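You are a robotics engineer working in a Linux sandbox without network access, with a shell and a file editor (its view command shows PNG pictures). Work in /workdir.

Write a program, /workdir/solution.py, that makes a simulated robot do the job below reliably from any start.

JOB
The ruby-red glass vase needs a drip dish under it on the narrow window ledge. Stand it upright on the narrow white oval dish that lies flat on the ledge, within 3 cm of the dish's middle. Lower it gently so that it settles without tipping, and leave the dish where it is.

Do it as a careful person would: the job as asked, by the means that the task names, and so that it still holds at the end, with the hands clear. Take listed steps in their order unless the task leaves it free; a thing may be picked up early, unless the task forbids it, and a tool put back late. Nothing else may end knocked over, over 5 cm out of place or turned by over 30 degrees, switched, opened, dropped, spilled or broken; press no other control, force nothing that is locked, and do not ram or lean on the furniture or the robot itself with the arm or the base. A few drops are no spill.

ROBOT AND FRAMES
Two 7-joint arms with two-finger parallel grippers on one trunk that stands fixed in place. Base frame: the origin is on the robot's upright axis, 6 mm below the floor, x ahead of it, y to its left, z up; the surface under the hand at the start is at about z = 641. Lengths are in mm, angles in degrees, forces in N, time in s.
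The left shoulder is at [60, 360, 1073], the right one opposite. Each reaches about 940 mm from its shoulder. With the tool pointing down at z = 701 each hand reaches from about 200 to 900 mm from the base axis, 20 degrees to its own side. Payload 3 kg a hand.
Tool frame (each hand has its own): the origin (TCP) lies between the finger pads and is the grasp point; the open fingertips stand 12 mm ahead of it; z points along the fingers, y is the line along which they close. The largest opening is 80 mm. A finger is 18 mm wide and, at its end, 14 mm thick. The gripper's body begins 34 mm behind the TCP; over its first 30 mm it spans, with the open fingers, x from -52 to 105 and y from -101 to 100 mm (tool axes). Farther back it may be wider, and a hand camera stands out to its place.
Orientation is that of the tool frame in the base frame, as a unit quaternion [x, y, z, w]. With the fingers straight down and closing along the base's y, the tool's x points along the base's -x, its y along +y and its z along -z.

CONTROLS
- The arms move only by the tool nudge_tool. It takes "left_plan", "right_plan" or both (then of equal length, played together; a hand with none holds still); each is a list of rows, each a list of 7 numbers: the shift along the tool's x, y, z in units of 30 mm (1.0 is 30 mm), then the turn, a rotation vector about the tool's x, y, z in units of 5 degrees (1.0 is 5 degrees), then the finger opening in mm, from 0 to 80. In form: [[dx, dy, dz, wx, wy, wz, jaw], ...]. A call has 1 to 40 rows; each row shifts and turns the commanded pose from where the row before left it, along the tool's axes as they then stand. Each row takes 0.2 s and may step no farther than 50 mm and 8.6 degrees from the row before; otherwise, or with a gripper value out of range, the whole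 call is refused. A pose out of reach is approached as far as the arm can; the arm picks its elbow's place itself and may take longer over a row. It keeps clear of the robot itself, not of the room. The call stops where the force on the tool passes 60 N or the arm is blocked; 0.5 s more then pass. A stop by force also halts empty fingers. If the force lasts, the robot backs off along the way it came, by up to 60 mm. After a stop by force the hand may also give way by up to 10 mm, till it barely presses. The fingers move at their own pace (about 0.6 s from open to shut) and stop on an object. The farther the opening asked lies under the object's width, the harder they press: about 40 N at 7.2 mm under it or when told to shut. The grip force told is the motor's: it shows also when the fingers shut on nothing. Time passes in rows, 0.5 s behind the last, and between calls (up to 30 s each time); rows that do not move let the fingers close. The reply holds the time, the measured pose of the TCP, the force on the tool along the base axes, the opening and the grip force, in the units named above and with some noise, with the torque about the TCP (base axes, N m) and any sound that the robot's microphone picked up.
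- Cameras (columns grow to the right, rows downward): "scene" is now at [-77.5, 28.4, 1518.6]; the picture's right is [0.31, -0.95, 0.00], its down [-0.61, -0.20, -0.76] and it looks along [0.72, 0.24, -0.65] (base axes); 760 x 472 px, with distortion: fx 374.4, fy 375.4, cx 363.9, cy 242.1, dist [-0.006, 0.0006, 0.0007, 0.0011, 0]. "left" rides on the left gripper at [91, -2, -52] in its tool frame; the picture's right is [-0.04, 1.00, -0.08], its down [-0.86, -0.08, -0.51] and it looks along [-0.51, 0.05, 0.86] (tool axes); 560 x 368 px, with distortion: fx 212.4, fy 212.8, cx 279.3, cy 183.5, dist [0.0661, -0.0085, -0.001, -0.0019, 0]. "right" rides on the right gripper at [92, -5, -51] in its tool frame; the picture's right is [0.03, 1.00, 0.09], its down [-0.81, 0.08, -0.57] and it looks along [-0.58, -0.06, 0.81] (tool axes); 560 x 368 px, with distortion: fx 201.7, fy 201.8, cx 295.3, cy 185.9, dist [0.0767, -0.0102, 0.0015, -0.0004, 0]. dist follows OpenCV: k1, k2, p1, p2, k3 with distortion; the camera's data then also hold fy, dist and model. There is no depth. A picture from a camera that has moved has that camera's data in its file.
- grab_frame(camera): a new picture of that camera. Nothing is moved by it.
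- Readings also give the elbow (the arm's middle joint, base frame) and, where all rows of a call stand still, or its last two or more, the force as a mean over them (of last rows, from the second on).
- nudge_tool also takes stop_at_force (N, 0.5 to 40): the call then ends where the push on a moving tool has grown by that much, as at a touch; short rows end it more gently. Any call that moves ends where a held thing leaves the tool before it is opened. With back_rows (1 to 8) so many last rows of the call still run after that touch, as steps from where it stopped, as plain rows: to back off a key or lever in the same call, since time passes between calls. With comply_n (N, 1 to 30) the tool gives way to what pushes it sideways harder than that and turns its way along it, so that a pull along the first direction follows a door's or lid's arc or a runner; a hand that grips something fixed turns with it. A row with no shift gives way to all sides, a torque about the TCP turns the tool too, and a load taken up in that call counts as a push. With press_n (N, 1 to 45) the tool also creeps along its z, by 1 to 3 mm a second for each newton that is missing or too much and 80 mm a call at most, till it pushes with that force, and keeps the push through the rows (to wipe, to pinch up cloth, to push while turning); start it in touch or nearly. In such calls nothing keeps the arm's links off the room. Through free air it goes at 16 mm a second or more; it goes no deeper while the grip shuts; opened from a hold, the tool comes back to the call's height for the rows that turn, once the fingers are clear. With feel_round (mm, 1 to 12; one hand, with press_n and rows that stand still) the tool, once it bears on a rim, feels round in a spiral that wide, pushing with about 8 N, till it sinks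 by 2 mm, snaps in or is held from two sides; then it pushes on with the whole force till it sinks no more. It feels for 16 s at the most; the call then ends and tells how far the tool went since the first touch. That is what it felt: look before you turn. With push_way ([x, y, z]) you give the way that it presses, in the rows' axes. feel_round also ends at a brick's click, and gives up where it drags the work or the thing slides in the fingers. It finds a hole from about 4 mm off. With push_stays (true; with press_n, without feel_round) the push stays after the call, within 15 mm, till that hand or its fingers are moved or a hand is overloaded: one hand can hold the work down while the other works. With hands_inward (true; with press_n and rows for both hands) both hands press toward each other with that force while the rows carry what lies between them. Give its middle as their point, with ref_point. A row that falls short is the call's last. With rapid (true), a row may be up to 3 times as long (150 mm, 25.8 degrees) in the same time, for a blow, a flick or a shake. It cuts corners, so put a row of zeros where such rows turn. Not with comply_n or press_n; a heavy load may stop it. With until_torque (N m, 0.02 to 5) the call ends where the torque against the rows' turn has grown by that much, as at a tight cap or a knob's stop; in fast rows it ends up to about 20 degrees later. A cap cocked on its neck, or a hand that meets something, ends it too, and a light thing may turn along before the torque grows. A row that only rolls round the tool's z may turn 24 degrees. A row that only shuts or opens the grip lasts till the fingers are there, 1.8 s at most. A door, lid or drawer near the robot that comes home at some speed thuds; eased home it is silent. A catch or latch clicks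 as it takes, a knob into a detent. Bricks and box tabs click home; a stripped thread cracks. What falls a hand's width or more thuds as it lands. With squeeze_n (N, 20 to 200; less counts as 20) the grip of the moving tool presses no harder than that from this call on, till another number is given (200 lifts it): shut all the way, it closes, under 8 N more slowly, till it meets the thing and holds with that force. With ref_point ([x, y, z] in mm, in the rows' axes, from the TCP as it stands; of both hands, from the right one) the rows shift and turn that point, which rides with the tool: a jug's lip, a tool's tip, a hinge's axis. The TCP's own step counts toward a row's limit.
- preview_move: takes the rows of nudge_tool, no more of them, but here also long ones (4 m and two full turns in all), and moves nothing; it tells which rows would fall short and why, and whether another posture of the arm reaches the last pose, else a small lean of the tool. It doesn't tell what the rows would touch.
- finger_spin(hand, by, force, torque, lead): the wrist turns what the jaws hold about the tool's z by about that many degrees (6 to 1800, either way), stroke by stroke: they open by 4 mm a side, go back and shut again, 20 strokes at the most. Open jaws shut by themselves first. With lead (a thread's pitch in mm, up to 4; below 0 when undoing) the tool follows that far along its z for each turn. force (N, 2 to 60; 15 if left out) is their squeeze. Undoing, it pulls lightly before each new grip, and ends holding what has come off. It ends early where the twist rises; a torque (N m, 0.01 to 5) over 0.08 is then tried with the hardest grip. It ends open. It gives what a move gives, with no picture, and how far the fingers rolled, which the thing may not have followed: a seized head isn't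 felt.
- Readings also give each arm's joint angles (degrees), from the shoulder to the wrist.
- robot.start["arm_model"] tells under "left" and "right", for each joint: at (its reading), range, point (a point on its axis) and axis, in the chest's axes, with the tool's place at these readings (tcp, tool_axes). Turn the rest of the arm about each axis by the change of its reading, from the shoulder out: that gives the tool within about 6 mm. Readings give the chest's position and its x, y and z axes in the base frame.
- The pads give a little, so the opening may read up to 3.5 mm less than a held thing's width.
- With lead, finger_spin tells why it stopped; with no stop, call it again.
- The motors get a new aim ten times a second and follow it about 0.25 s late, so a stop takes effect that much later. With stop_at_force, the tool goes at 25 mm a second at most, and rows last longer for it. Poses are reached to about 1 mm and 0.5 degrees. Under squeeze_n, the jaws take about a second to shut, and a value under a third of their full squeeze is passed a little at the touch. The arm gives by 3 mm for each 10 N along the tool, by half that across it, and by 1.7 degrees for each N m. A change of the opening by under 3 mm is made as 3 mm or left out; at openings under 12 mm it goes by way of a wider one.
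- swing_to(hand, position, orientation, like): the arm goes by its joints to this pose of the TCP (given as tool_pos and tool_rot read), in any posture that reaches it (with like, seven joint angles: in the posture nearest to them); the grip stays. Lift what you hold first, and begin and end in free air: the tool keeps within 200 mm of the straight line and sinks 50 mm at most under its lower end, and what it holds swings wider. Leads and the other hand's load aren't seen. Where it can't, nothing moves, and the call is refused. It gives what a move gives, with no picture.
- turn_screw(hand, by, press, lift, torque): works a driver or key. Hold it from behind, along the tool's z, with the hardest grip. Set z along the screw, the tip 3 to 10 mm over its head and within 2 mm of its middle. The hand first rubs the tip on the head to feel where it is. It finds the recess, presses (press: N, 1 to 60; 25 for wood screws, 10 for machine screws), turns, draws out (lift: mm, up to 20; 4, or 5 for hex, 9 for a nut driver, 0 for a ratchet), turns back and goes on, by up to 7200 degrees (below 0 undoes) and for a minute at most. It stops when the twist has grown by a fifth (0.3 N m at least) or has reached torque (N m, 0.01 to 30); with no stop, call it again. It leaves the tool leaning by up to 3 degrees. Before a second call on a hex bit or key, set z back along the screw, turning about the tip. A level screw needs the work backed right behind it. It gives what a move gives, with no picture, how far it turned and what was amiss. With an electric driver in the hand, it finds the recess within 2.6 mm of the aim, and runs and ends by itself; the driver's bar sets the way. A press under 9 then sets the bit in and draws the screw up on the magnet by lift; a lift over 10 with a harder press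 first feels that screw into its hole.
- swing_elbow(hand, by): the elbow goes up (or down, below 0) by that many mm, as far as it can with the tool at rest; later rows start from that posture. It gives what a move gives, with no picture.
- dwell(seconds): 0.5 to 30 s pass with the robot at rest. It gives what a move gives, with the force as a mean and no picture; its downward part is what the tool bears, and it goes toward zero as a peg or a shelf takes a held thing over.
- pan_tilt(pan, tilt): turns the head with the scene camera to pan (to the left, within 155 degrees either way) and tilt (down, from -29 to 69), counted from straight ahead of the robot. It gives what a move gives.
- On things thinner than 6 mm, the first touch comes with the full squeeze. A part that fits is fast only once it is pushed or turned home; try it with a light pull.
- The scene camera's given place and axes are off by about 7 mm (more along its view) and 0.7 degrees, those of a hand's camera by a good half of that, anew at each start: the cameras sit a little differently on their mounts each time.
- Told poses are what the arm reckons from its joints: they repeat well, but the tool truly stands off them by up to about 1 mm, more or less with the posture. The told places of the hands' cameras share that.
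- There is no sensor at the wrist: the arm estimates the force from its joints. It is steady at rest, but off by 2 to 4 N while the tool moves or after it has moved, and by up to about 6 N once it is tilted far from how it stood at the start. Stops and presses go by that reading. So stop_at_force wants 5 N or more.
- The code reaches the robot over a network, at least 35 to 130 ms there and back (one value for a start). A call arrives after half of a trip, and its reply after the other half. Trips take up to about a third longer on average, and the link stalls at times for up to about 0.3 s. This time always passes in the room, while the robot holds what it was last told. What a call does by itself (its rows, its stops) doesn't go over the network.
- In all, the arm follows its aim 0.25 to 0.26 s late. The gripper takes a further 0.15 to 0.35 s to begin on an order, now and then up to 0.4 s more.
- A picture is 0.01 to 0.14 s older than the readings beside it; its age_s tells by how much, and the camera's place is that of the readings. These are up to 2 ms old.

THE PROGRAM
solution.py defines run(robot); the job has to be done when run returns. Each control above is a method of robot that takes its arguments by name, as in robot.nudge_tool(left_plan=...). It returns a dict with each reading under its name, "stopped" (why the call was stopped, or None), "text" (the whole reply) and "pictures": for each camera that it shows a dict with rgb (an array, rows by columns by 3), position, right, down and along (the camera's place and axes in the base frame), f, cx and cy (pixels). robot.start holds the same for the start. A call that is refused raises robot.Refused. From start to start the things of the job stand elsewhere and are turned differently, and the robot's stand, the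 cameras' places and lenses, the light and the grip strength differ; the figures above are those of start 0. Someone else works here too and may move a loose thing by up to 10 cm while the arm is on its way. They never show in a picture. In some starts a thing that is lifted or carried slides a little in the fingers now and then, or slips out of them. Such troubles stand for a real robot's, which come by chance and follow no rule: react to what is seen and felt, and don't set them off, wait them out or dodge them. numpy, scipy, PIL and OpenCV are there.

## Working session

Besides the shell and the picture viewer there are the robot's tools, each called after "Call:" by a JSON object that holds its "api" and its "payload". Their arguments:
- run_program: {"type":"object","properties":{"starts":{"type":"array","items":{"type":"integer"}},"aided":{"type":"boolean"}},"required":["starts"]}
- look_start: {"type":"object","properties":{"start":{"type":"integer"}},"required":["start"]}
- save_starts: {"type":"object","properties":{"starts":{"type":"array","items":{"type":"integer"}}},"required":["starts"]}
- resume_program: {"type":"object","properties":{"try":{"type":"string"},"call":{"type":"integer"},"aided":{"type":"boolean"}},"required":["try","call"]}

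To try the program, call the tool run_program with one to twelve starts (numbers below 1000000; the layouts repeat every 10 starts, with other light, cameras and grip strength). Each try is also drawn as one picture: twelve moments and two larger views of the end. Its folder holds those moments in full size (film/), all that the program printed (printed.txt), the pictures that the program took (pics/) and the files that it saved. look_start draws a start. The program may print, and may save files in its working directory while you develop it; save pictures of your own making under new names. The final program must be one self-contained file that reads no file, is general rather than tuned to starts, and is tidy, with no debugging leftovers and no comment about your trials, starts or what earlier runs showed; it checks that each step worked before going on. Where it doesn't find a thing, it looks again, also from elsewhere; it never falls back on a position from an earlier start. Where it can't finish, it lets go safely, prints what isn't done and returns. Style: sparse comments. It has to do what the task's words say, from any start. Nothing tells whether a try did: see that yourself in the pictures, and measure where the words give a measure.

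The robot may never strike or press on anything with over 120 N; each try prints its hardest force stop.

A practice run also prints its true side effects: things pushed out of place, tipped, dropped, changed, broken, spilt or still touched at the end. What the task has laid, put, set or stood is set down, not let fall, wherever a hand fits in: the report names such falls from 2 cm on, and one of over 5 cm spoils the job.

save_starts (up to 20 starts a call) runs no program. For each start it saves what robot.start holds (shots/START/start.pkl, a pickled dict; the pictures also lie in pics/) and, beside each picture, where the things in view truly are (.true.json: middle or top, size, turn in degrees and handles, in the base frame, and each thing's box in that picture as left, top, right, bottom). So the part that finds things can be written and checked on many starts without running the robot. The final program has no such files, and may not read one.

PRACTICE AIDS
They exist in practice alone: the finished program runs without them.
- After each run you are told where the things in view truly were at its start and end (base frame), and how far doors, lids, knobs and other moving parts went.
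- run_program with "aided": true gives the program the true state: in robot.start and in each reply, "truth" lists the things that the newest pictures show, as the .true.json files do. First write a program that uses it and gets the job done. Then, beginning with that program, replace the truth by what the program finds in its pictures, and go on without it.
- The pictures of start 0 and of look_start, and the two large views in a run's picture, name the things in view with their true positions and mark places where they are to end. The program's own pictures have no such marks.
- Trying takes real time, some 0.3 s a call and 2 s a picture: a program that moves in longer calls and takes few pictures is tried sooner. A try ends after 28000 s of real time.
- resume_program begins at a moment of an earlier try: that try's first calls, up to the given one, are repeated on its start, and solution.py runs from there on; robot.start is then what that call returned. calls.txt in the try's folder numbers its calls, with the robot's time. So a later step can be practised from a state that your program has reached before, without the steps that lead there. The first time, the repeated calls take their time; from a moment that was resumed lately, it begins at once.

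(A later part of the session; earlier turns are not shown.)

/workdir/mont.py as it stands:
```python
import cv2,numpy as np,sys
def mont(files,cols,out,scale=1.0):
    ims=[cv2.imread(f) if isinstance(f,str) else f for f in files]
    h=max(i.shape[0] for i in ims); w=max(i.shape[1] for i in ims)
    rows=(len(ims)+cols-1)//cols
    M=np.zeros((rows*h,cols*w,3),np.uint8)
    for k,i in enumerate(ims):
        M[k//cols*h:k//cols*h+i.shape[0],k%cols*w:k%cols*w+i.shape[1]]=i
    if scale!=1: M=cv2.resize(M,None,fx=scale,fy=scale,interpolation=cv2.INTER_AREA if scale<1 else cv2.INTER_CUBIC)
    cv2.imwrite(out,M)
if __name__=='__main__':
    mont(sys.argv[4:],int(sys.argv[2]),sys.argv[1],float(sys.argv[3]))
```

View /workdir/v/a.jpg

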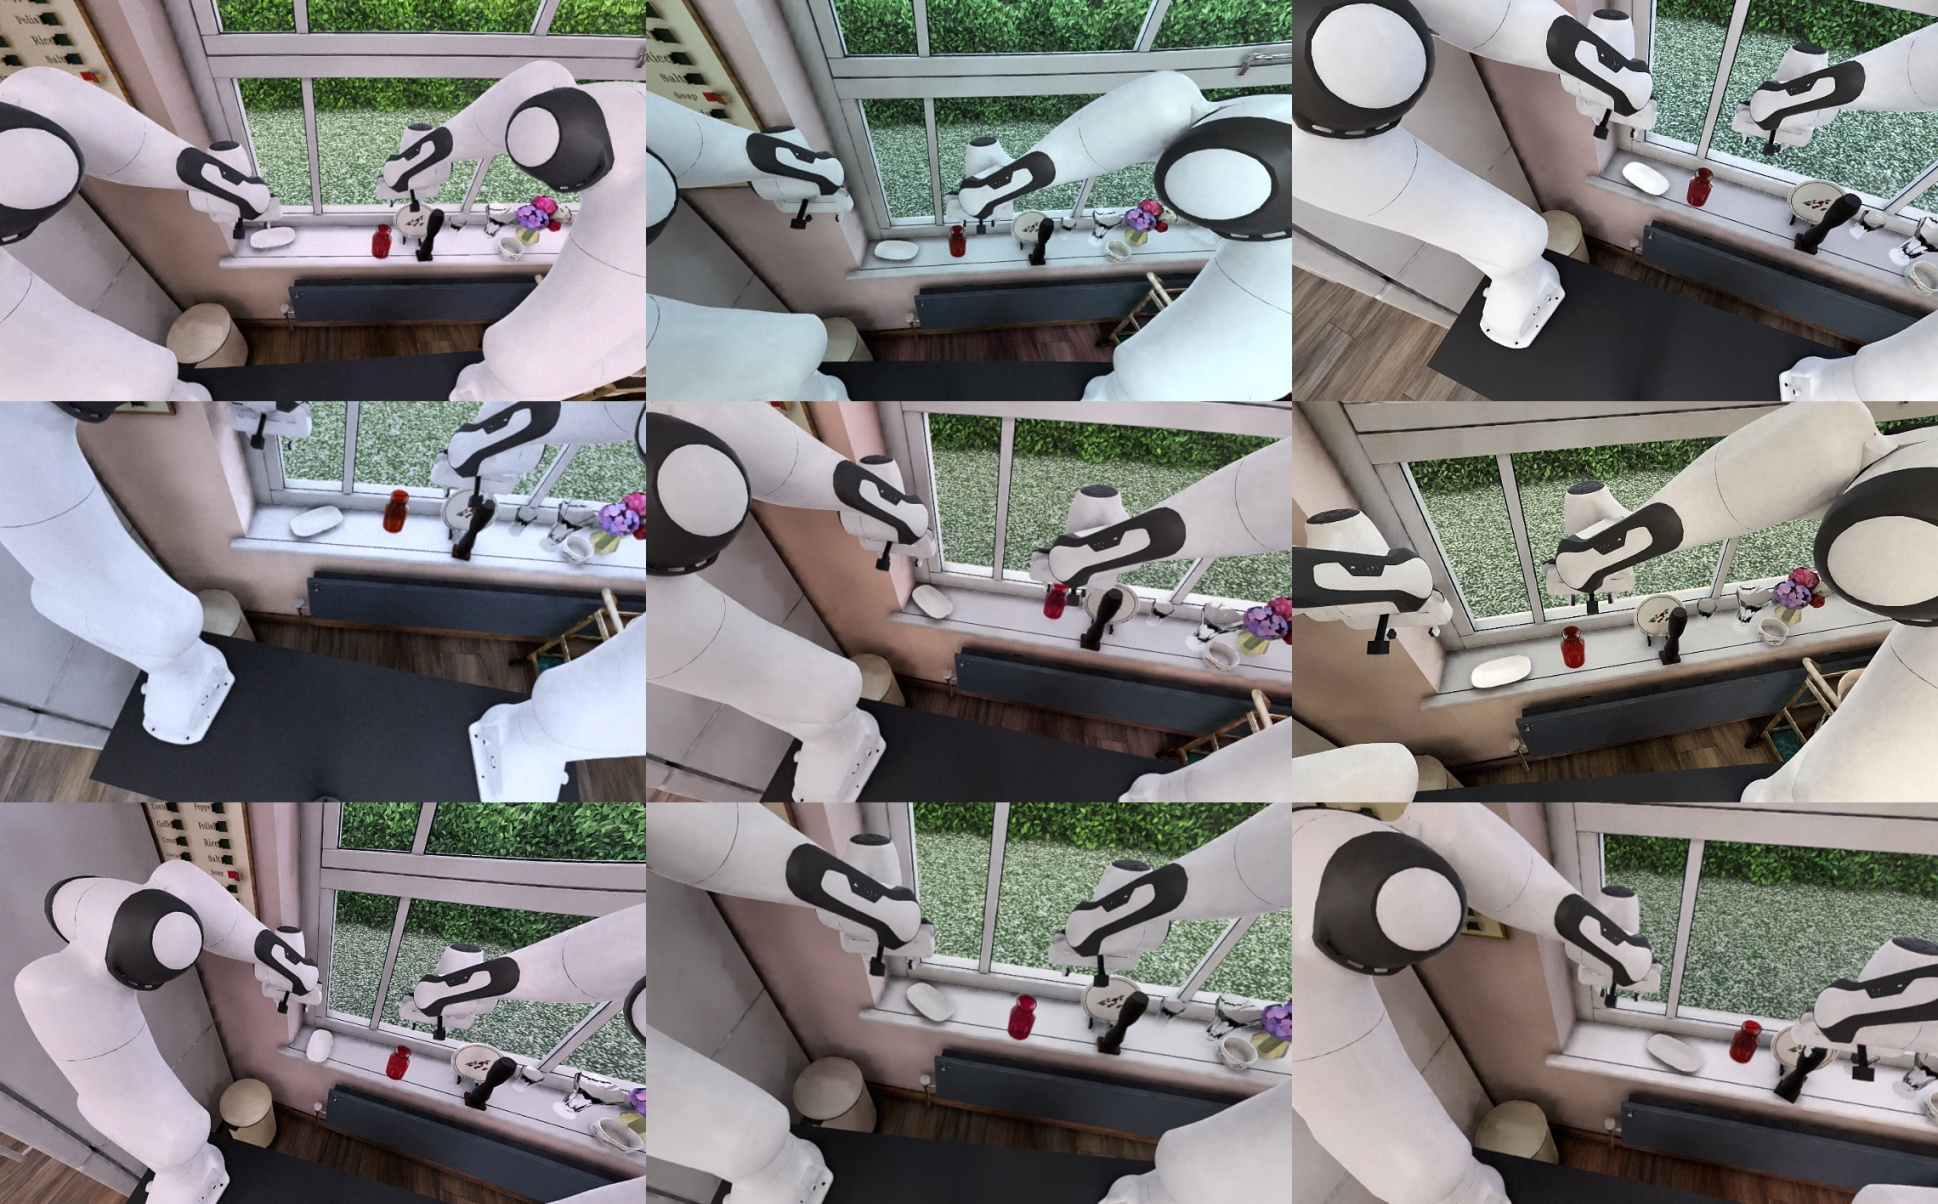

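View /workdir/v/b.jpg

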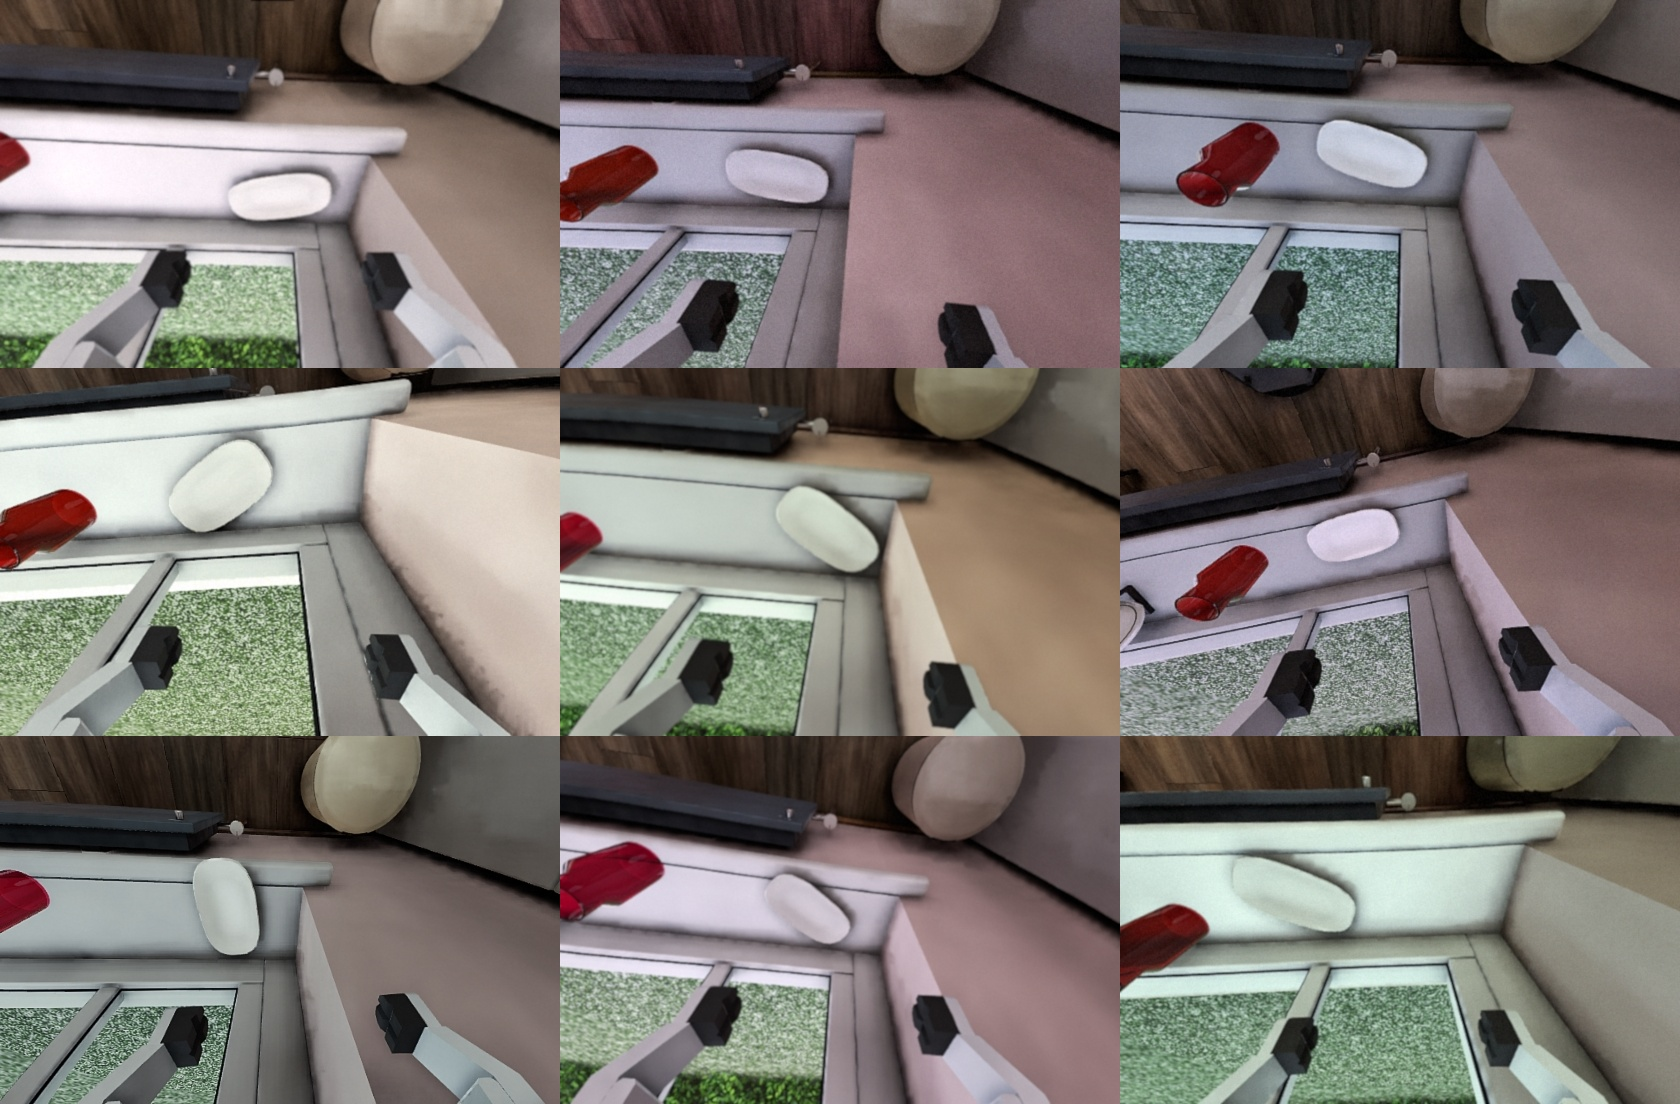

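View /workdir/v/c.jpg

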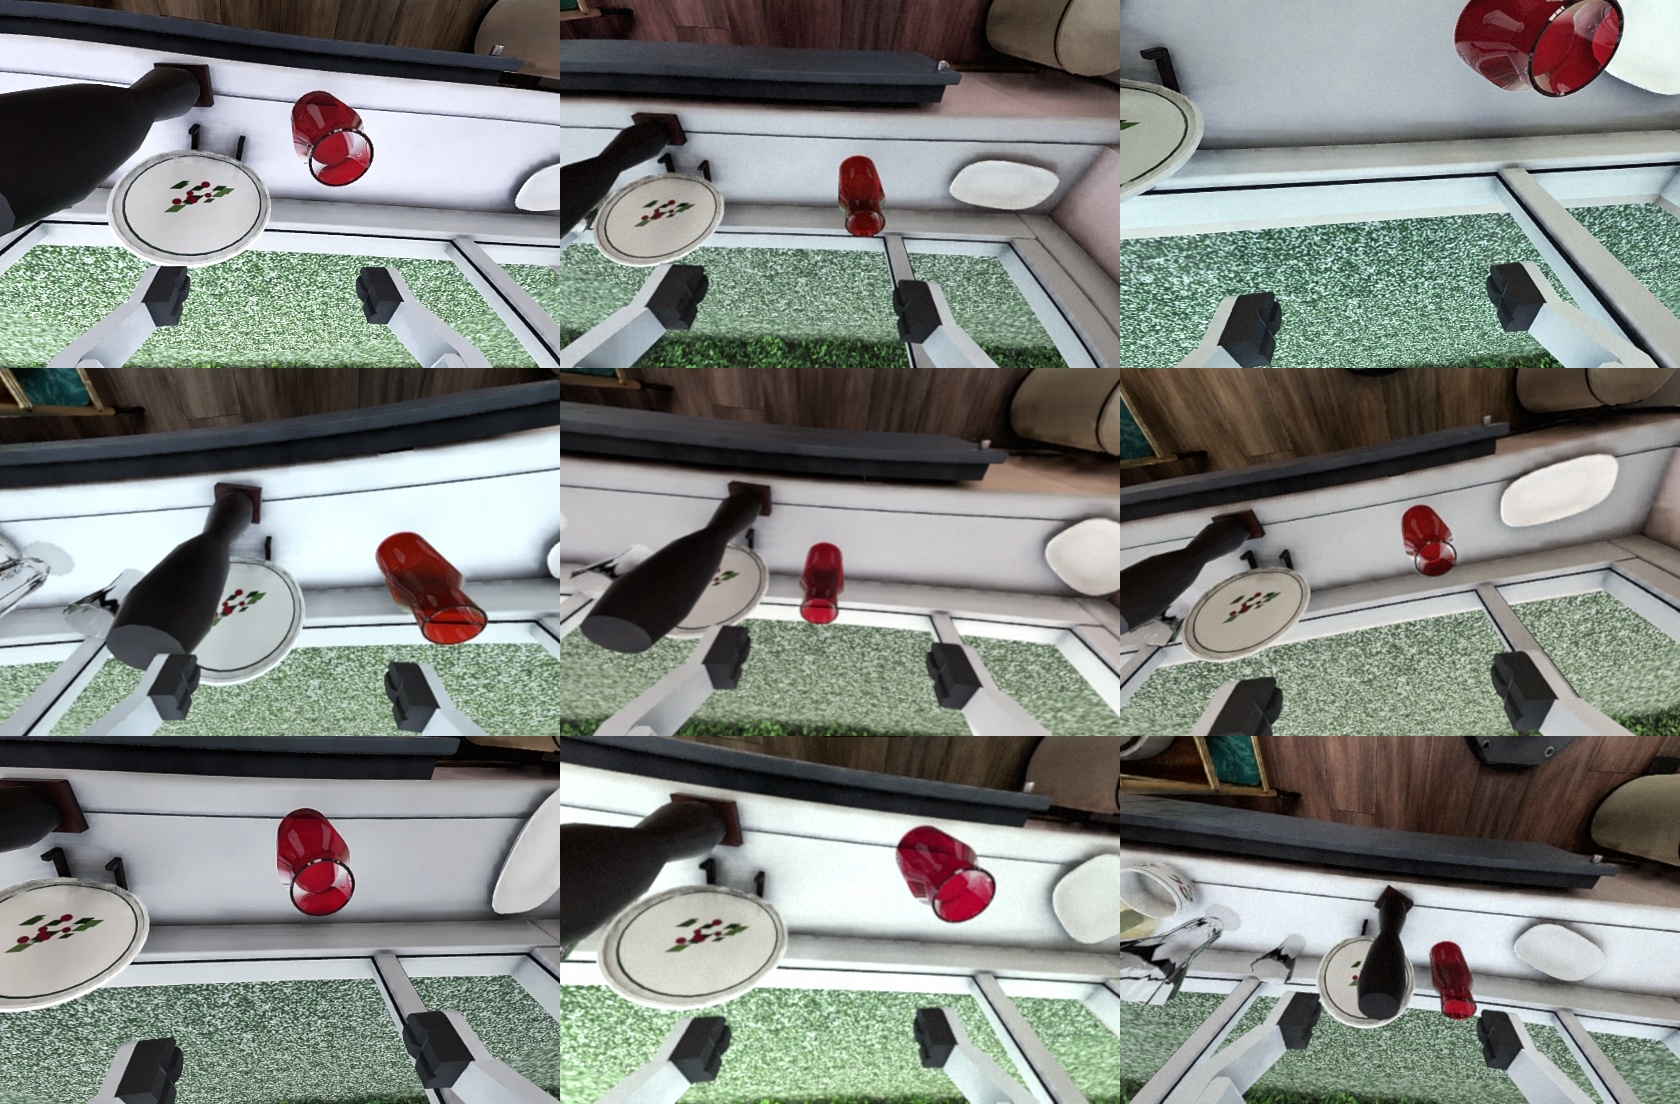

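```bash
cd /workdir; cat > dev.py <<'E'
import json,pickle,cv2,numpy as np
from mont import mont
def load(s):
    d=pickle.load(open(f'shots/{s}/start.pkl','rb'))
    t={o['name']:o for o in json.load(open(f'shots/{s}/pics/000_scene.true.json'))['things']}
    return d,t
def project(c,P):
    P=np.asarray(P,float)
    R=np.array([c['right'],c['down'],c['along']],float)
    q=(P-np.array(c['position']))@R.T
    z=np.maximum(q[...,2],1e-3); x=q[...,0]/z; y=q[...,1]/z
    k1,k2,p1,p2,k3=c['dist']; r2=np.minimum(x*x+y*y,4.5)
    g=1+k1*r2+k2*r2*r2+k3*r2**3
    u=x*g+2*p1*x*y+p2*(r2+2*x*x); v=y*g+p1*(r2+2*y*y)+2*p2*x*y
    return np.stack([c['f']*u+c['cx'],c['fy']*v+c['cy']],-1)
def ortho(c,z,x0=400,x1=900,y0=-550,y1=550,res=1.0):
    xs=np.arange(x1,x0,-res); ys=np.arange(y1,y0,-res)
    X,Y=np.meshgrid(xs,ys,indexing='ij')
    uv=project(c,np.stack([X,Y,np.full_like(X,z)],-1)).astype(np.float32)
    return cv2.remap(c['rgb'],uv[...,0],uv[...,1],cv2.INTER_CUBIC)
E
python3 - <<'E'
from dev import *
ims=[]
for s in range(10):
    d,t=load(s)
    z=t['ruby vase']['foot_top_z'][0]
    o=ortho(d['pictures']['scene'],z,res=1.25)[...,::-1].copy()
    for x in range(400,900,100): cv2.putText(o,str(x),(0,int((900-x)/1.25)),0,0.4,(0,255,255)); cv2.line(o,(0,int((900-x)/1.25)),(30,int((900-x)/1.25)),(0,255,255))
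    for y in range(-500,550,100): cv2.putText(o,str(y),(int((550-y)/1.25),395),0,0.4,(0,255,255)); cv2.line(o,(int((550-y)/1.25),370),(int((550-y)/1.25),400),(0,255,255))
    for n in ('ruby vase','sandwich dish','carved candlestick','show plate'):
        c=t[n]['centre']; cv2.circle(o,(int((550-c[1])/1.25),int((900-c[0])/1.25)),3,(0,255,0),-1)
    ims.append(o)
mont(ims,2,'v/a.jpg')
ims=[]
for s in range(20):
    d,t=load(s)
    for cn in ('scene',):
        c=d['pictures'][cn]; u=project(c,t['ruby vase']['centre']).astype(int)
        im=c['rgb'][u[1]-35:u[1]+35,u[0]-25:u[0]+25,::-1]
        ims.append(cv2.resize(im,None,fx=5,fy=5,interpolation=cv2.INTER_CUBIC))
mont(ims,7,'v/b.jpg')
E
```

```text
(no output)
```

View /workdir/v/a.jpg

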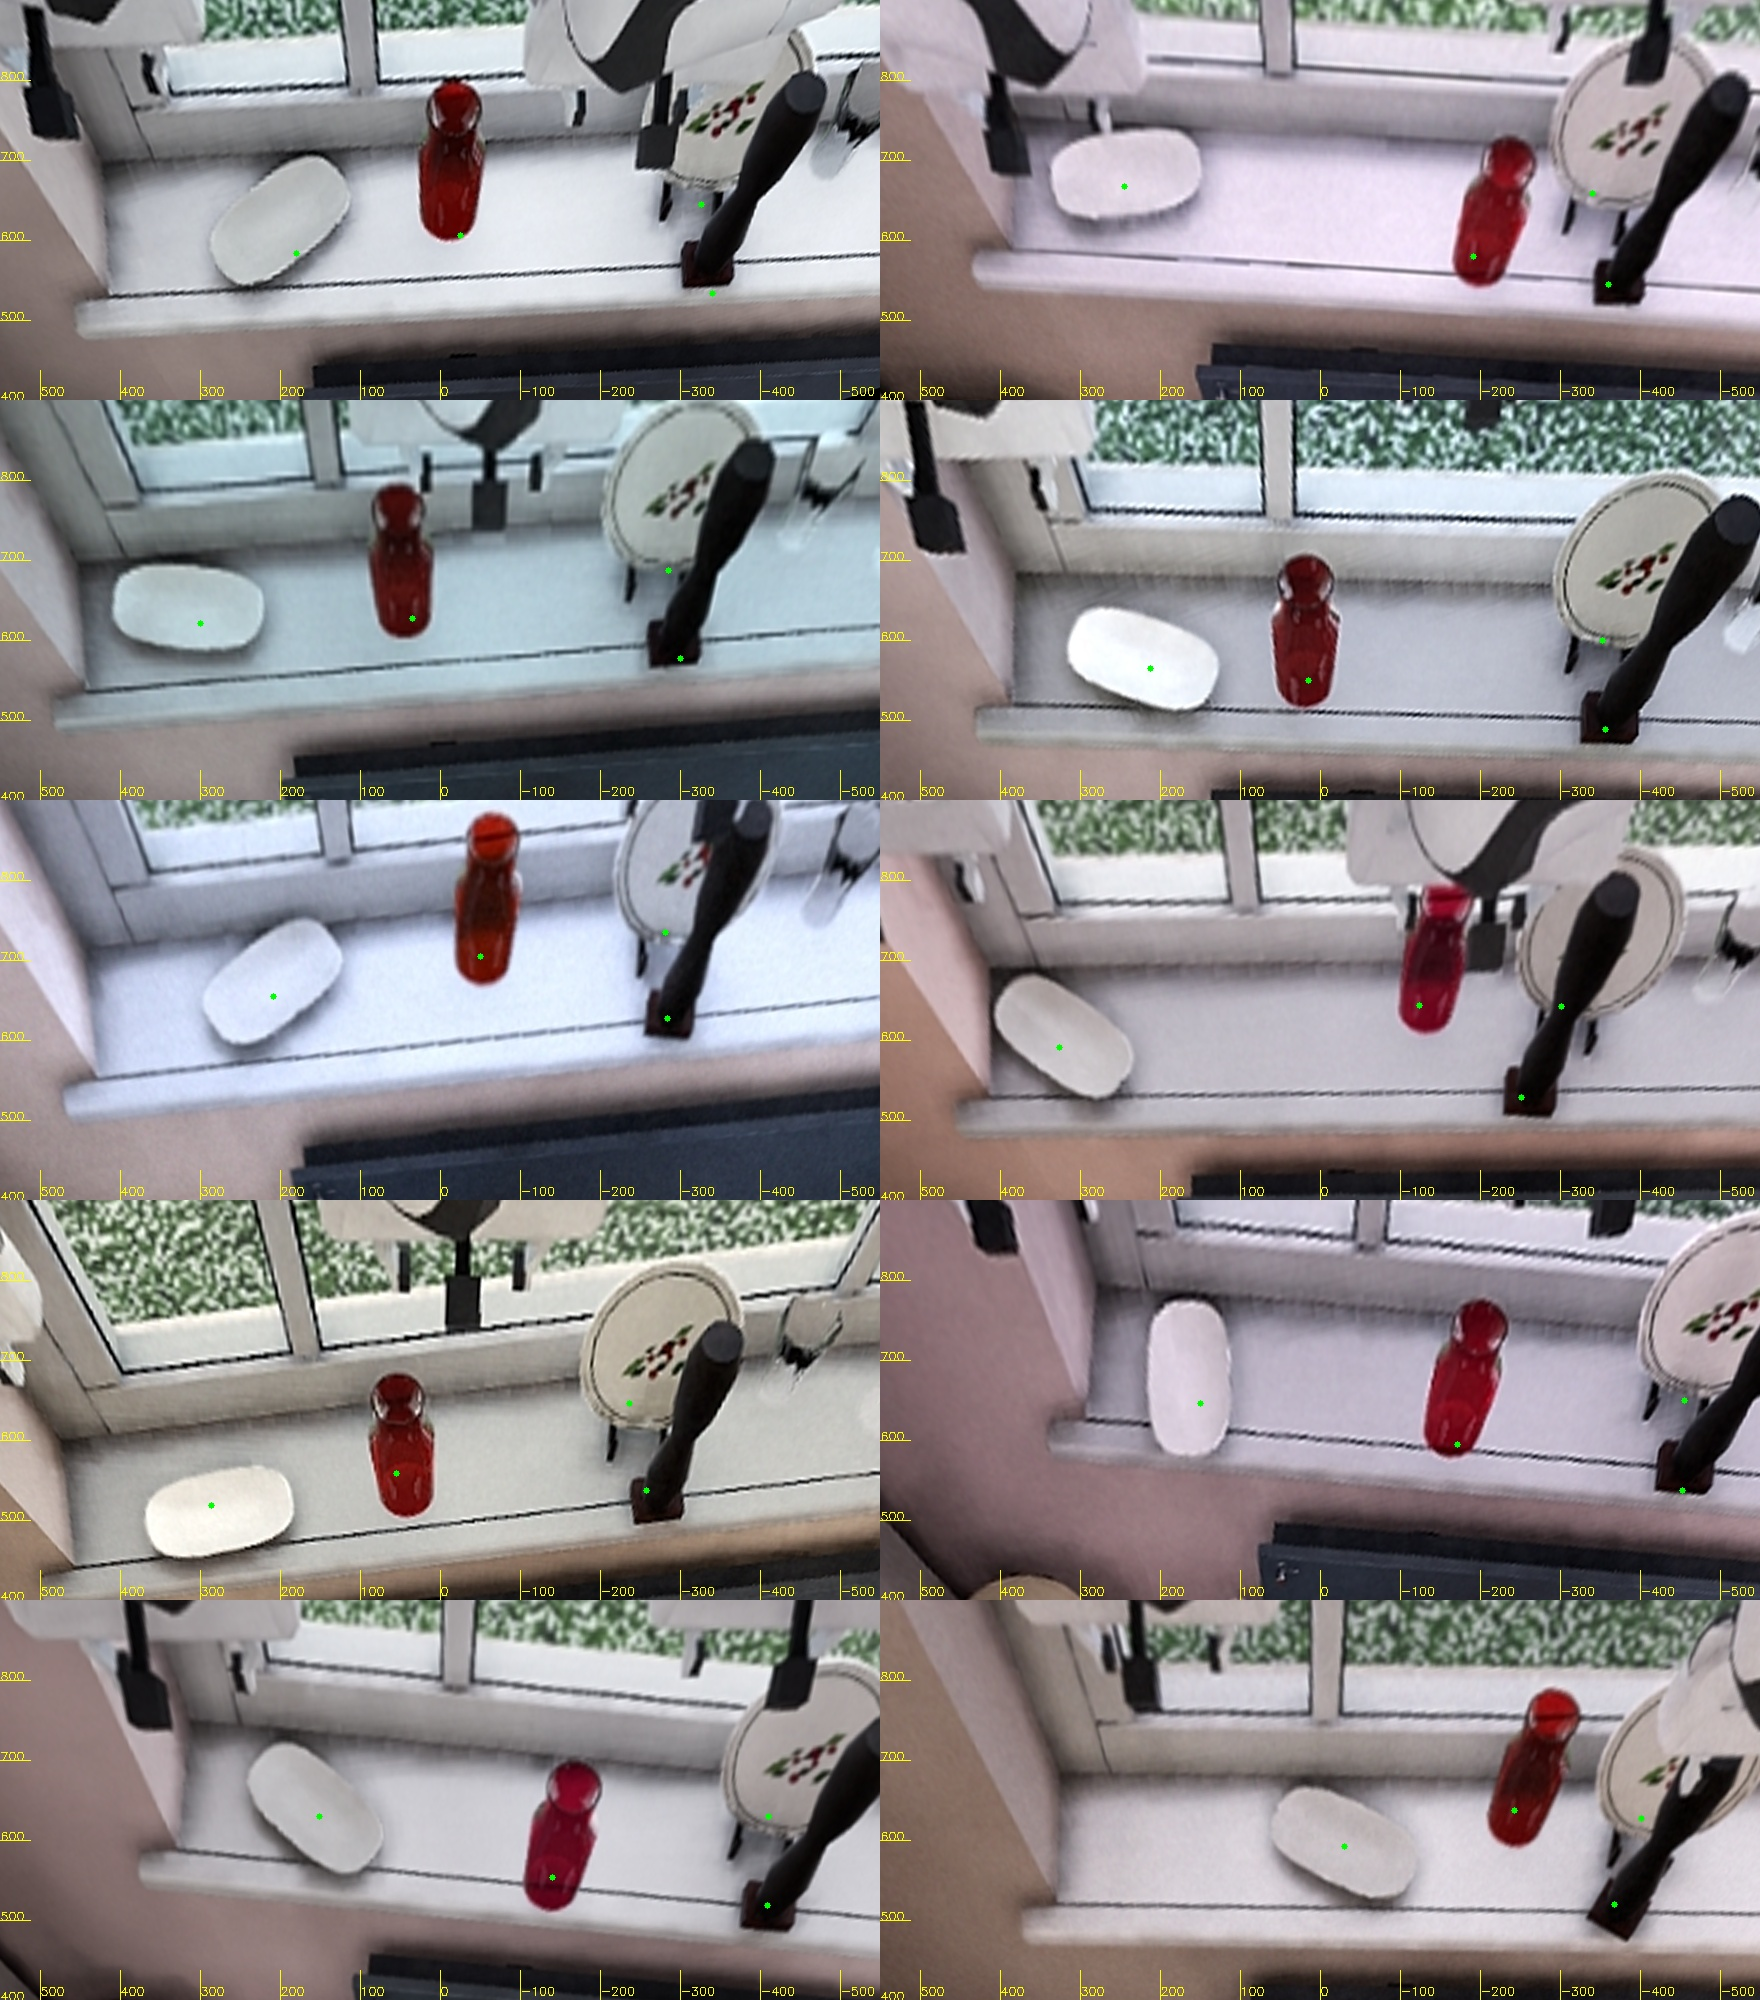

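View /workdir/v/b.jpg

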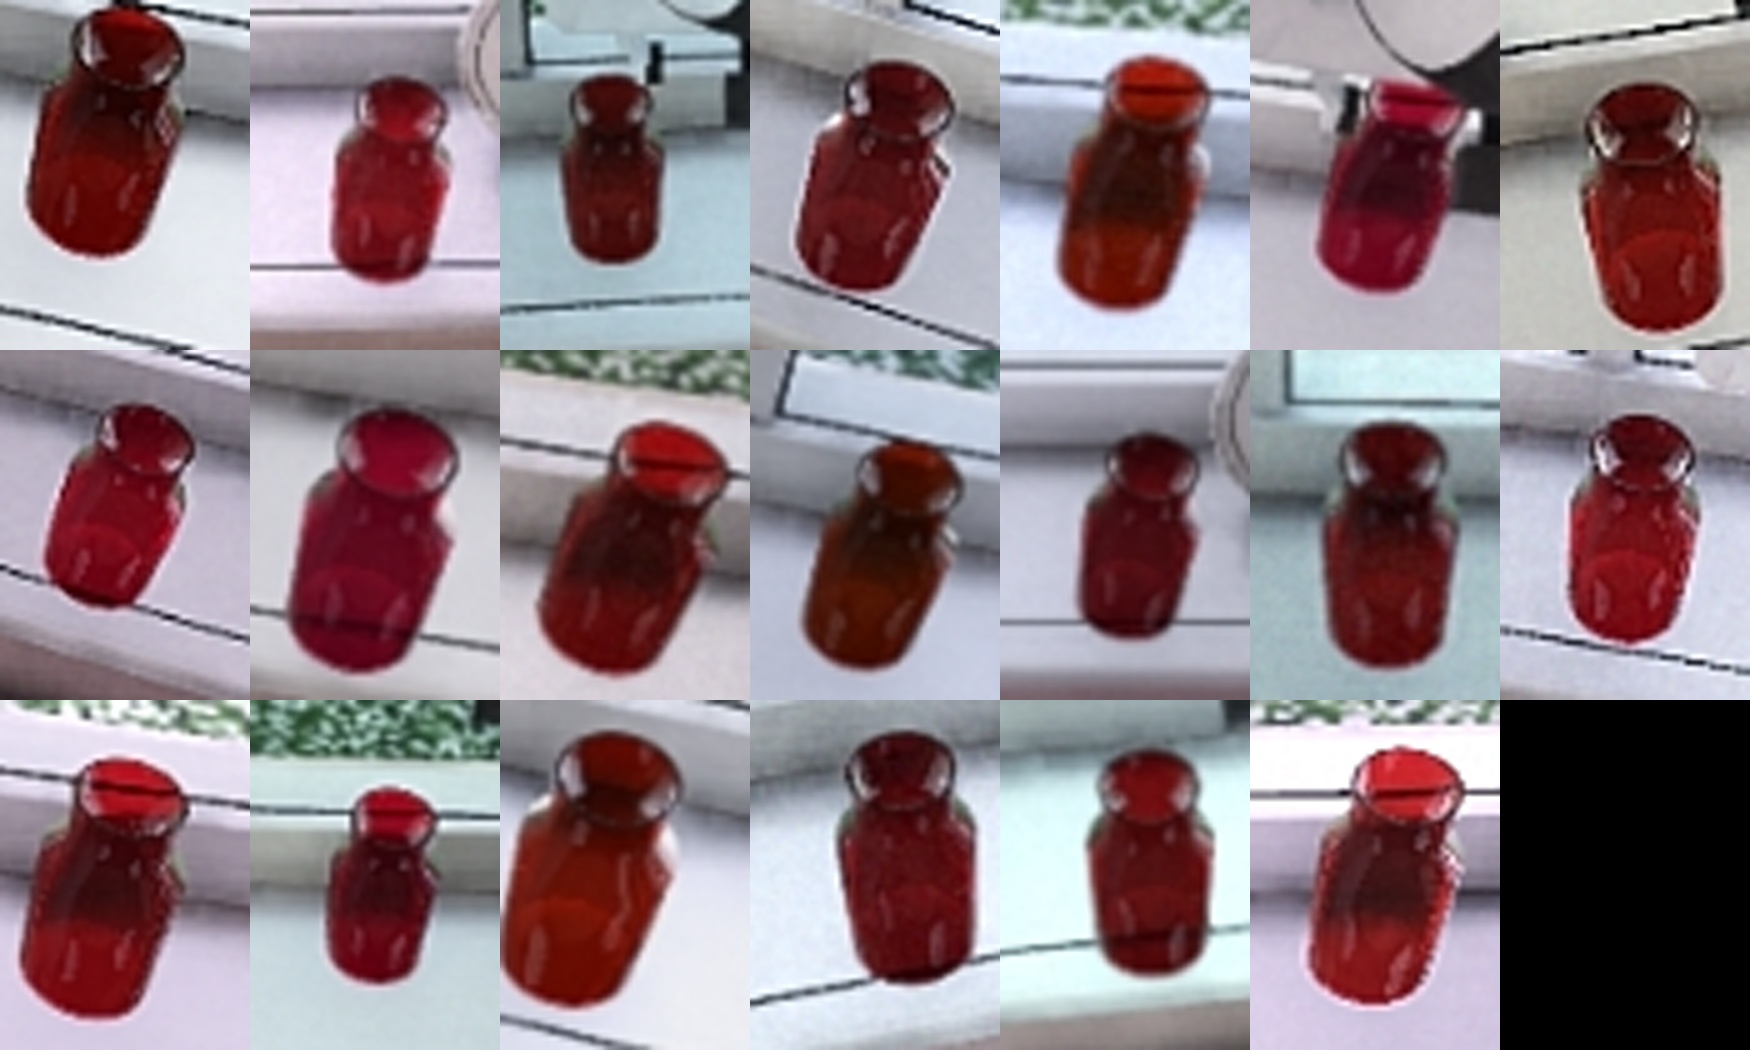

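```bash
cd /workdir; cat > solution.py <<'E'
import numpy as np, pickle
from scipy.spatial.transform import Rotation as Rot

def attitude(lean, heading):
    t, p = np.radians([lean, heading])
    z = np.array([np.sin(t)*np.cos(p), np.sin(t)*np.sin(p), -np.cos(t)])
    y = np.array([-np.sin(p), np.cos(p), 0])
    return np.column_stack([np.cross(y, z), y, z])

class B:
    def __init__(s, robot):
        s.r = robot; s.last = robot.start; s.log=[]
    def pose(s, h):
        return np.array(s.last[h+'_tool_pos'], float), Rot.from_quat(s.last[h+'_tool_rot']).as_matrix()
    def move(s, h, p, R, jaw=80, step=35, turn=7, **kw):
        p0, R0 = s.pose(h); p=np.array(p,float)
        w = Rot.from_matrix(R0.T@R).as_rotvec()
        n = int(max(1, np.ceil(np.linalg.norm(p-p0)/step), np.ceil(np.degrees(np.linalg.norm(w))/turn)))
        rows=[]; Rc=R0
        for i in range(n):
            rows.append([*map(float,Rc.T@(p-p0)/n/30), *map(float,np.degrees(w)/n/5), jaw]); Rc=Rc@Rot.from_rotvec(w/n).as_matrix()
        s.last = s.r.nudge_tool(**{h+'_plan': rows}, **kw)
        p1,R1=s.pose(h)
        print('move',h,np.round(p),'err',np.round(p1-p,1),round(np.degrees(Rot.from_matrix(R1.T@R).magnitude()),2),s.last['stopped'],s.last[h+'_wrist_force'],s.last[h+'_finger_gap'],s.last[h+'_gripper_force'],s.last[h+'_joint angles'],list(s.last['pictures']),s.last['t'])
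    def snap(s, cam, tag):
        r = s.r.grab_frame(camera=cam)
        s.log.append(dict(tag=tag,cam=cam,pic=r['pictures'][cam],truth=r.get('truth'),state={k:v for k,v in s.last.items() if k not in('pictures','truth')}))
        return r

def run(robot):
    b=B(robot)
    tr=robot.start['truth']; print(str(tr)[:300])
    T={o['name']:o for o in (tr['things'] if isinstance(tr,dict) else tr)}
    v=np.array(T['ruby vase']['centre']); z0=T['ruby vase']['foot_top_z'][0]; v[2]=z0
    d=np.array(T['sandwich dish']['centre']); d[2]=z0
    p,R=b.pose('right'); b.move('right',[p[0]-20,p[1],1010],R); print(b.last['text'])
    b.move('right',[360,-480,1010],R)
    p,R=b.pose('left'); b.move('left',[400,p[1]-30,960],R)
    r=b.snap('scene','s'); print(r['text'], list(r))
    for lean,head,back in [(10,0,170),(35,-20,140),(35,20,140),(35,0,70),(60,0,70)]:
        R=attitude(lean,head); b.move('left',v+[0,0,117]-back*R[:,2],R); b.snap('left',f'v{lean},{head},{back}')
    R=attitude(60,0); b.move('left',v+[-70,0,125],R); b.snap('left','side')
    b.move('left',v+[-70,0,170],R); b.snap('left','side2')
    b.move('left',v+[-90,0,230],attitude(30,0))
    for lean,head,back in [(20,20,120),(35,30,60),(35,30,0),(15,30,-20)]:
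        R=attitude(lean,head); b.move('left',d+[0,0,125]-back*R[:,2],R); b.snap('left',f'd{lean},{head},{back}')
    b.move('left',d+[-60,-20,110],attitude(55,20)); b.snap('left','dside')
    b.move('left',d+[-90,-20,230],attitude(30,0))
    pickle.dump(b.log,open('log.pkl','wb'))
E
```

```text
(no output)
```

Call:
{"api": "run_program", "payload": {"starts": [0,3], "aided": true}}

```text
start 0: the program ran to its end; ended at 28 s after 30 calls; force stops 0; side effects: none; picture: runs/002_start0/film.png
truly, at the start (base frame, mm): ruby vase middle [606.0, -26.0, 708.0], turned 140.0 degrees; sandwich dish middle [583.0, 180.0, 651.0], turned -142.0 degrees; carved candlestick middle [533.0, -341.0, 754.0], turned -177.0 degrees; show plate middle [644.0, -327.0, 732.0], turned -97.0 degrees; plate easel middle [626.0, -325.0, 701.0], turned -97.0 degrees; posy vase middle [661.0, -492.0, 686.0], turned 146.0 degrees; soap tab of the shopping reminder middle [480.0, 503.0, 1329.0], turned to 150.0 degrees (shut 0.0, open 150.0)
truly, at the end (base frame, mm): ruby vase middle [606.0, -26.0, 708.0], turned 140.0 degrees; sandwich dish middle [583.0, 180.0, 651.0], turned -142.0 degrees; carved candlestick middle [533.0, -341.0, 754.0], turned -177.0 degrees; radiator bleed knob middle [432.0, 147.0, 484.0], turned to -0.0 degrees (shut 0.0, open 90.0); cut glass vase middle [609.0, -638.0, 720.0], turned -127.0 degrees; show plate middle [644.0, -327.0, 732.0], turned -97.0 degrees; posy vase middle [661.0, -492.0, 686.0], turned 146.0 degrees
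truly, parts that move: soap tab of the shopping reminder turns from 0 (shut) to 150 (open) degrees: 150 at the start, 150 to 150 on the way, 150 at the end; syrup tab of the shopping reminder turns from 0 (shut) to 150 (open) degrees: 0 at the start, 0 to 0 on the way, 0 at the end; sugar tab of the shopping reminder turns from 0 (shut) to 150 (open) degrees: 0 at the start, 0 to 0 on the way, 0 at the end; radiator bleed knob turns from 0 (shut) to 90 (open) degrees: -0 at the start, -0 to -0 on the way, -0 at the end
.0, 1394.8]
right joints allow a turn about the tool's z of: [90.0, -270.0]
chest position: [0.0, 0.0, 1072.9]
chest axes: [[1.0, 0.0, -0.0001], [0.0, 1.0, -0.0001], [0.0001, 0.0001, 1.0]]
head pan, tilt: [18.2, 40.3]
move right [ 360. -480. 1010.] err [ 1.1  0.2 -0.9] 0.11 None [-0.4, 2.0, 1.0] 80.0 0.1 [27.0, -52.8, -48.7, 160.0, -40.5, 67.1, 10.8] [] 4.7
move left [400. 239. 960.] err [0.2 0.4 0. ] 0.11 None [0.3, 1.4, -0.2] 80.0 0.0 [10.3, -23.1, 10.1, 160.6, 5.8, 42.2, 15.5] [] 5.9
taken ['stopped', 'text', 'taken', 'truth', 'pictures']
move left [576. -26. 925.] err [ 0.4 -0.7 -1.1] 0.5 None [-0.6, 0.6, 0.0] 80.0 0.1 [21.2, 24.6, 17.5, 110.8, -20.7, 39.9, 52.0] [] 8.5
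move left [531.   1. 873.] err [-0.7  0.2  1.1] 0.66 None [-2.2, -2.1, -0.7] 80.0 0.1 [46.7, 23.5, -16.5, 122.7, -102.1, 1.1, 115.3] [] 10.3
move left [531. -53. 873.] err [ 1.  -0.3 -0.4] 0.35 None [-1.9, -0.3, 0.8] 80.0 0.2 [54.9, 27.3, -10.0, 116.0, -53.5, 34.5, 111.3] [] 12.1
move left [566. -26. 815.] err [-1.   0.1  0.3] 0.31 None [-1.9, -1.8, -0.5] 80.0 0.1 [52.0, 35.1, -17.4, 115.2, -75.4, 12.1, 112.1] [] 13.3
move left [545. -26. 793.] err [ 0.4 -0.9 -0.1] 0.36 None [-2.0, -1.7, -0.8] 80.0 0.1 [109.6, 82.8, -69.0, 125.0, -30.5, -16.4, 119.9] [] 15.1
move left [536. -26. 766.] err [ 0.6  1.4 -0.6] 0.27 None [-2.3, -2.7, 0.0] 80.0 0.1 [110.9, 86.7, -66.7, 124.9, -25.3, -16.7, 119.9] [] 16.1
move left [536. -26. 811.] err [-0.9 -0.5 -0.2] 0.2 None [-1.2, -2.2, -2.2] 80.0 0.1 [111.6, 78.0, -65.1, 129.9, -8.9, -15.6, 97.4] [] 17.1
move left [516. -26. 871.] err [ 0.  -0.5  1.1] 0.37 None [-1.9, 0.0, -0.3] 80.0 0.1 [82.9, 28.3, -42.2, 130.1, -25.1, 8.1, 72.0] [] 18.8
move left [544. 166. 879.] err [-0.6 -0.6 -0.8] 0.38 None [-0.6, -1.4, -2.1] 80.0 0.0 [64.8, 15.3, -41.5, 142.1, -17.9, 12.6, 62.3] [] 20.6
move left [553. 163. 815.] err [0.9 1.  0.4] 0.38 None [-1.2, -1.3, 0.7] 80.0 0.1 [83.4, 40.7, -55.1, 140.0, -18.1, 0.4, 88.4] [] 21.8
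move left [583. 180. 766.] err [-0.6 -0.5 -0.6] 0.25 None [-1.0, -1.8, -0.3] 80.0 0.0 [73.0, 49.2, -47.8, 133.6, -16.9, -4.4, 87.9] [] 22.9
move left [587. 183. 747.] err [ 0.3  0.5 -0.2] 0.27 None [0.1, 1.1, -1.6] 80.0 0.0 [35.9, 36.8, -16.6, 127.8, -17.8, 7.8, 70.7] [] 24.2
move left [523. 160. 751.] err [-0.1  0.3 -0.1] 0.14 None [-1.4, -1.6, 0.3] 80.0 0.0 [103.3, 76.9, -55.6, 143.4, 1.8, -18.9, 97.2] [] 26.1
move left [493. 160. 871.] err [ 0.  -0.4  0.5] 0.41 None [-2.5, -1.0, -0.8] 80.0 0.1 [91.4, 22.7, -68.5, 154.0, -35.7, -12.0, 66.1] [] 27.8

start 3: the program ran to its end; ended at 30 s after 30 calls; force stops 0; side effects: none; picture: runs/002_start3/film.png
truly, at the start (base frame, mm): ruby vase middle [549.0, 15.0, 707.0], turned -180.0 degrees; sandwich dish middle [564.0, 212.0, 649.0], turned -20.0 degrees; show plate middle [599.0, -353.0, 731.0], turned -102.0 degrees; carved candlestick middle [488.0, -357.0, 768.0], turned 178.0 degrees; plate easel middle [581.0, -349.0, 700.0], turned -102.0 degrees
truly, at the end (base frame, mm): ruby vase middle [526.0, -68.0, 707.0], turned 180.0 degrees; sandwich dish middle [564.0, 212.0, 649.0], turned -20.0 degrees; carved candlestick middle [488.0, -357.0, 768.0], turned 178.0 degrees; show plate middle [599.0, -353.0, 731.0], turned -102.0 degrees; radiator bleed knob middle [429.0, 138.0, 482.0], turned to -0.0 degrees (shut 0.0, open 90.0); cut glass vase middle [546.0, -654.0, 719.0], turned 138.0 degrees; posy vase middle [594.0, -524.0, 685.0], turned -153.0 degrees; plate easel middle [581.0, -349.0, 700.0], turned -102.0 degrees; ramekin middle [481.0, -705.0, 660.0], turned -92.0 degrees; hydrangea posy middle [540.0, -824.0, 753.0], turned 178.0 degrees
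truly, parts that move: syrup tab of the shopping reminder turns from 0 (shut) to 150 (open) degrees: 0 at the start, 0 to 0 on the way, 0 at the end; sugar tab of the shopping reminder turns from 0 (shut) to 150 (open) degrees: 0 at the start, 0 to 0 on the way, 0 at the end; radiator bleed knob turns from 0 (shut) to 90 (open) degrees: -0 at the start, -0 to -0 on the way, -0 at the end
.5, 25.5]
right_elbow: [180.1, -310.0, 1373.1]
right joints allow a turn about the tool's z of: [90.0, -240.0]
chest position: [0.1, -0.0, 1073.1]
chest axes: [[1.0, 0.0, -0.0002], [0.0, 1.0, 0.0], [0.0002, 0.0, 1.0]]
head pan, tilt: [20.9, 54.4]
move right [ 360. -480. 1010.] err [0.1 0.6 0. ] 0.26 None [-1.5, 0.9, 0.5] 80.0 0.0 [-5.3, -38.6, -17.4, 162.6, -12.8, 55.3, -11.6] [] 4.5
move left [400. 235. 960.] err [-0.7  0.3 -0.1] 0.11 None [0.3, 1.1, -0.5] 80.0 0.0 [9.6, -23.1, 11.5, 160.5, 6.6, 42.2, 15.4] [] 5.5
taken ['stopped', 'text', 'taken', 'truth', 'pictures']
move left [519.  15. 923.] err [0.7 0.3 0.9] 0.23 None [0.2, 1.0, -0.5] 80.0 0.0 [16.0, 14.3, 21.5, 126.9, -20.5, 33.4, 53.3] [] 8.5
move left [474.  42. 871.] err [ 0.2 -0.9 -0.6] 0.5 None [-1.0, 0.4, 1.3] 80.0 0.1 [88.9, 25.4, -50.8, 149.9, -14.5, -19.9, 41.4] [] 12.2
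move left [474. -12. 871.] err [-0.2  0.6  0. ] 0.23 None [-0.3, -0.3, -0.3] 80.0 0.1 [115.1, 44.0, -63.7, 134.3, 13.0, 17.2, 69.4] [] 14.1
move left [509.  15. 813.] err [-0.2 -1.  -0.7] 0.25 None [0.0, -1.3, -0.1] 80.0 0.1 [90.6, 41.9, -45.4, 136.8, 5.9, -8.7, 52.8] [] 15.5
move left [488.  15. 791.] err [0.1 0.2 1. ] 0.25 None [-0.3, -0.1, 0.3] 80.0 0.1 [113.6, 73.4, -52.6, 138.3, 28.4, -21.7, 65.3] [] 17.0
move left [479.  15. 764.] err [ 0.2  1.2 -0.6] 0.69 None [-0.1, -1.0, -1.6] 80.0 0.1 [114.7, 78.4, -50.0, 136.4, 31.9, -21.8, 67.7] [] 17.8
move left [479.  15. 809.] err [ 0.2 -0.2 -0.7] 0.22 None [0.4, -1.2, -1.1] 80.0 0.1 [115.9, 70.9, -53.9, 140.6, 29.1, -20.9, 63.5] [] 18.9
move left [459.  15. 869.] err [-0.4 -0.8  1. ] 0.5 None [0.7, -0.1, -0.9] 80.0 0.1 [106.9, 29.5, -57.7, 144.5, 10.8, 1.1, 45.7] [] 20.5
move left [525. 198. 877.] err [-0.3  0.2  0.3] 0.37 None [0.0, -0.6, 0.3] 80.0 0.1 [86.6, 18.7, -61.1, 148.2, 8.4, 9.4, 40.8] [] 22.3
move left [534. 195. 813.] err [ 0.4  0.8 -0.5] 0.35 None [0.0, -0.8, 0.8] 80.0 0.1 [86.5, 42.3, -52.0, 145.8, 19.0, -5.1, 56.9] [] 23.5
move left [564. 212. 764.] err [ 0.4 -0.3  0.4] 0.54 None [-0.3, -0.3, -0.4] 80.0 0.1 [73.7, 49.3, -43.1, 139.0, 17.8, -9.9, 57.3] [] 24.6
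move left [568. 215. 745.] err [-0.2  0.1  0. ] 0.11 None [0.6, -0.6, 0.2] 80.0 0.1 [43.8, 36.9, -22.2, 133.8, 9.8, 3.0, 46.9] [] 26.0
move left [504. 192. 749.] err [0.4 0.7 0. ] 0.37 None [1.1, -0.4, -2.2] 80.0 0.1 [93.7, 68.5, -41.7, 145.1, 37.3, -27.5, 60.6] [] 27.8
move left [474. 192. 869.] err [-0.4  0.3  0.5] 0.29 None [-0.6, 0.3, -0.5] 80.0 0.0 [91.1, 17.6, -62.1, 162.0, 2.1, -16.3, 31.3] [] 29.6
```

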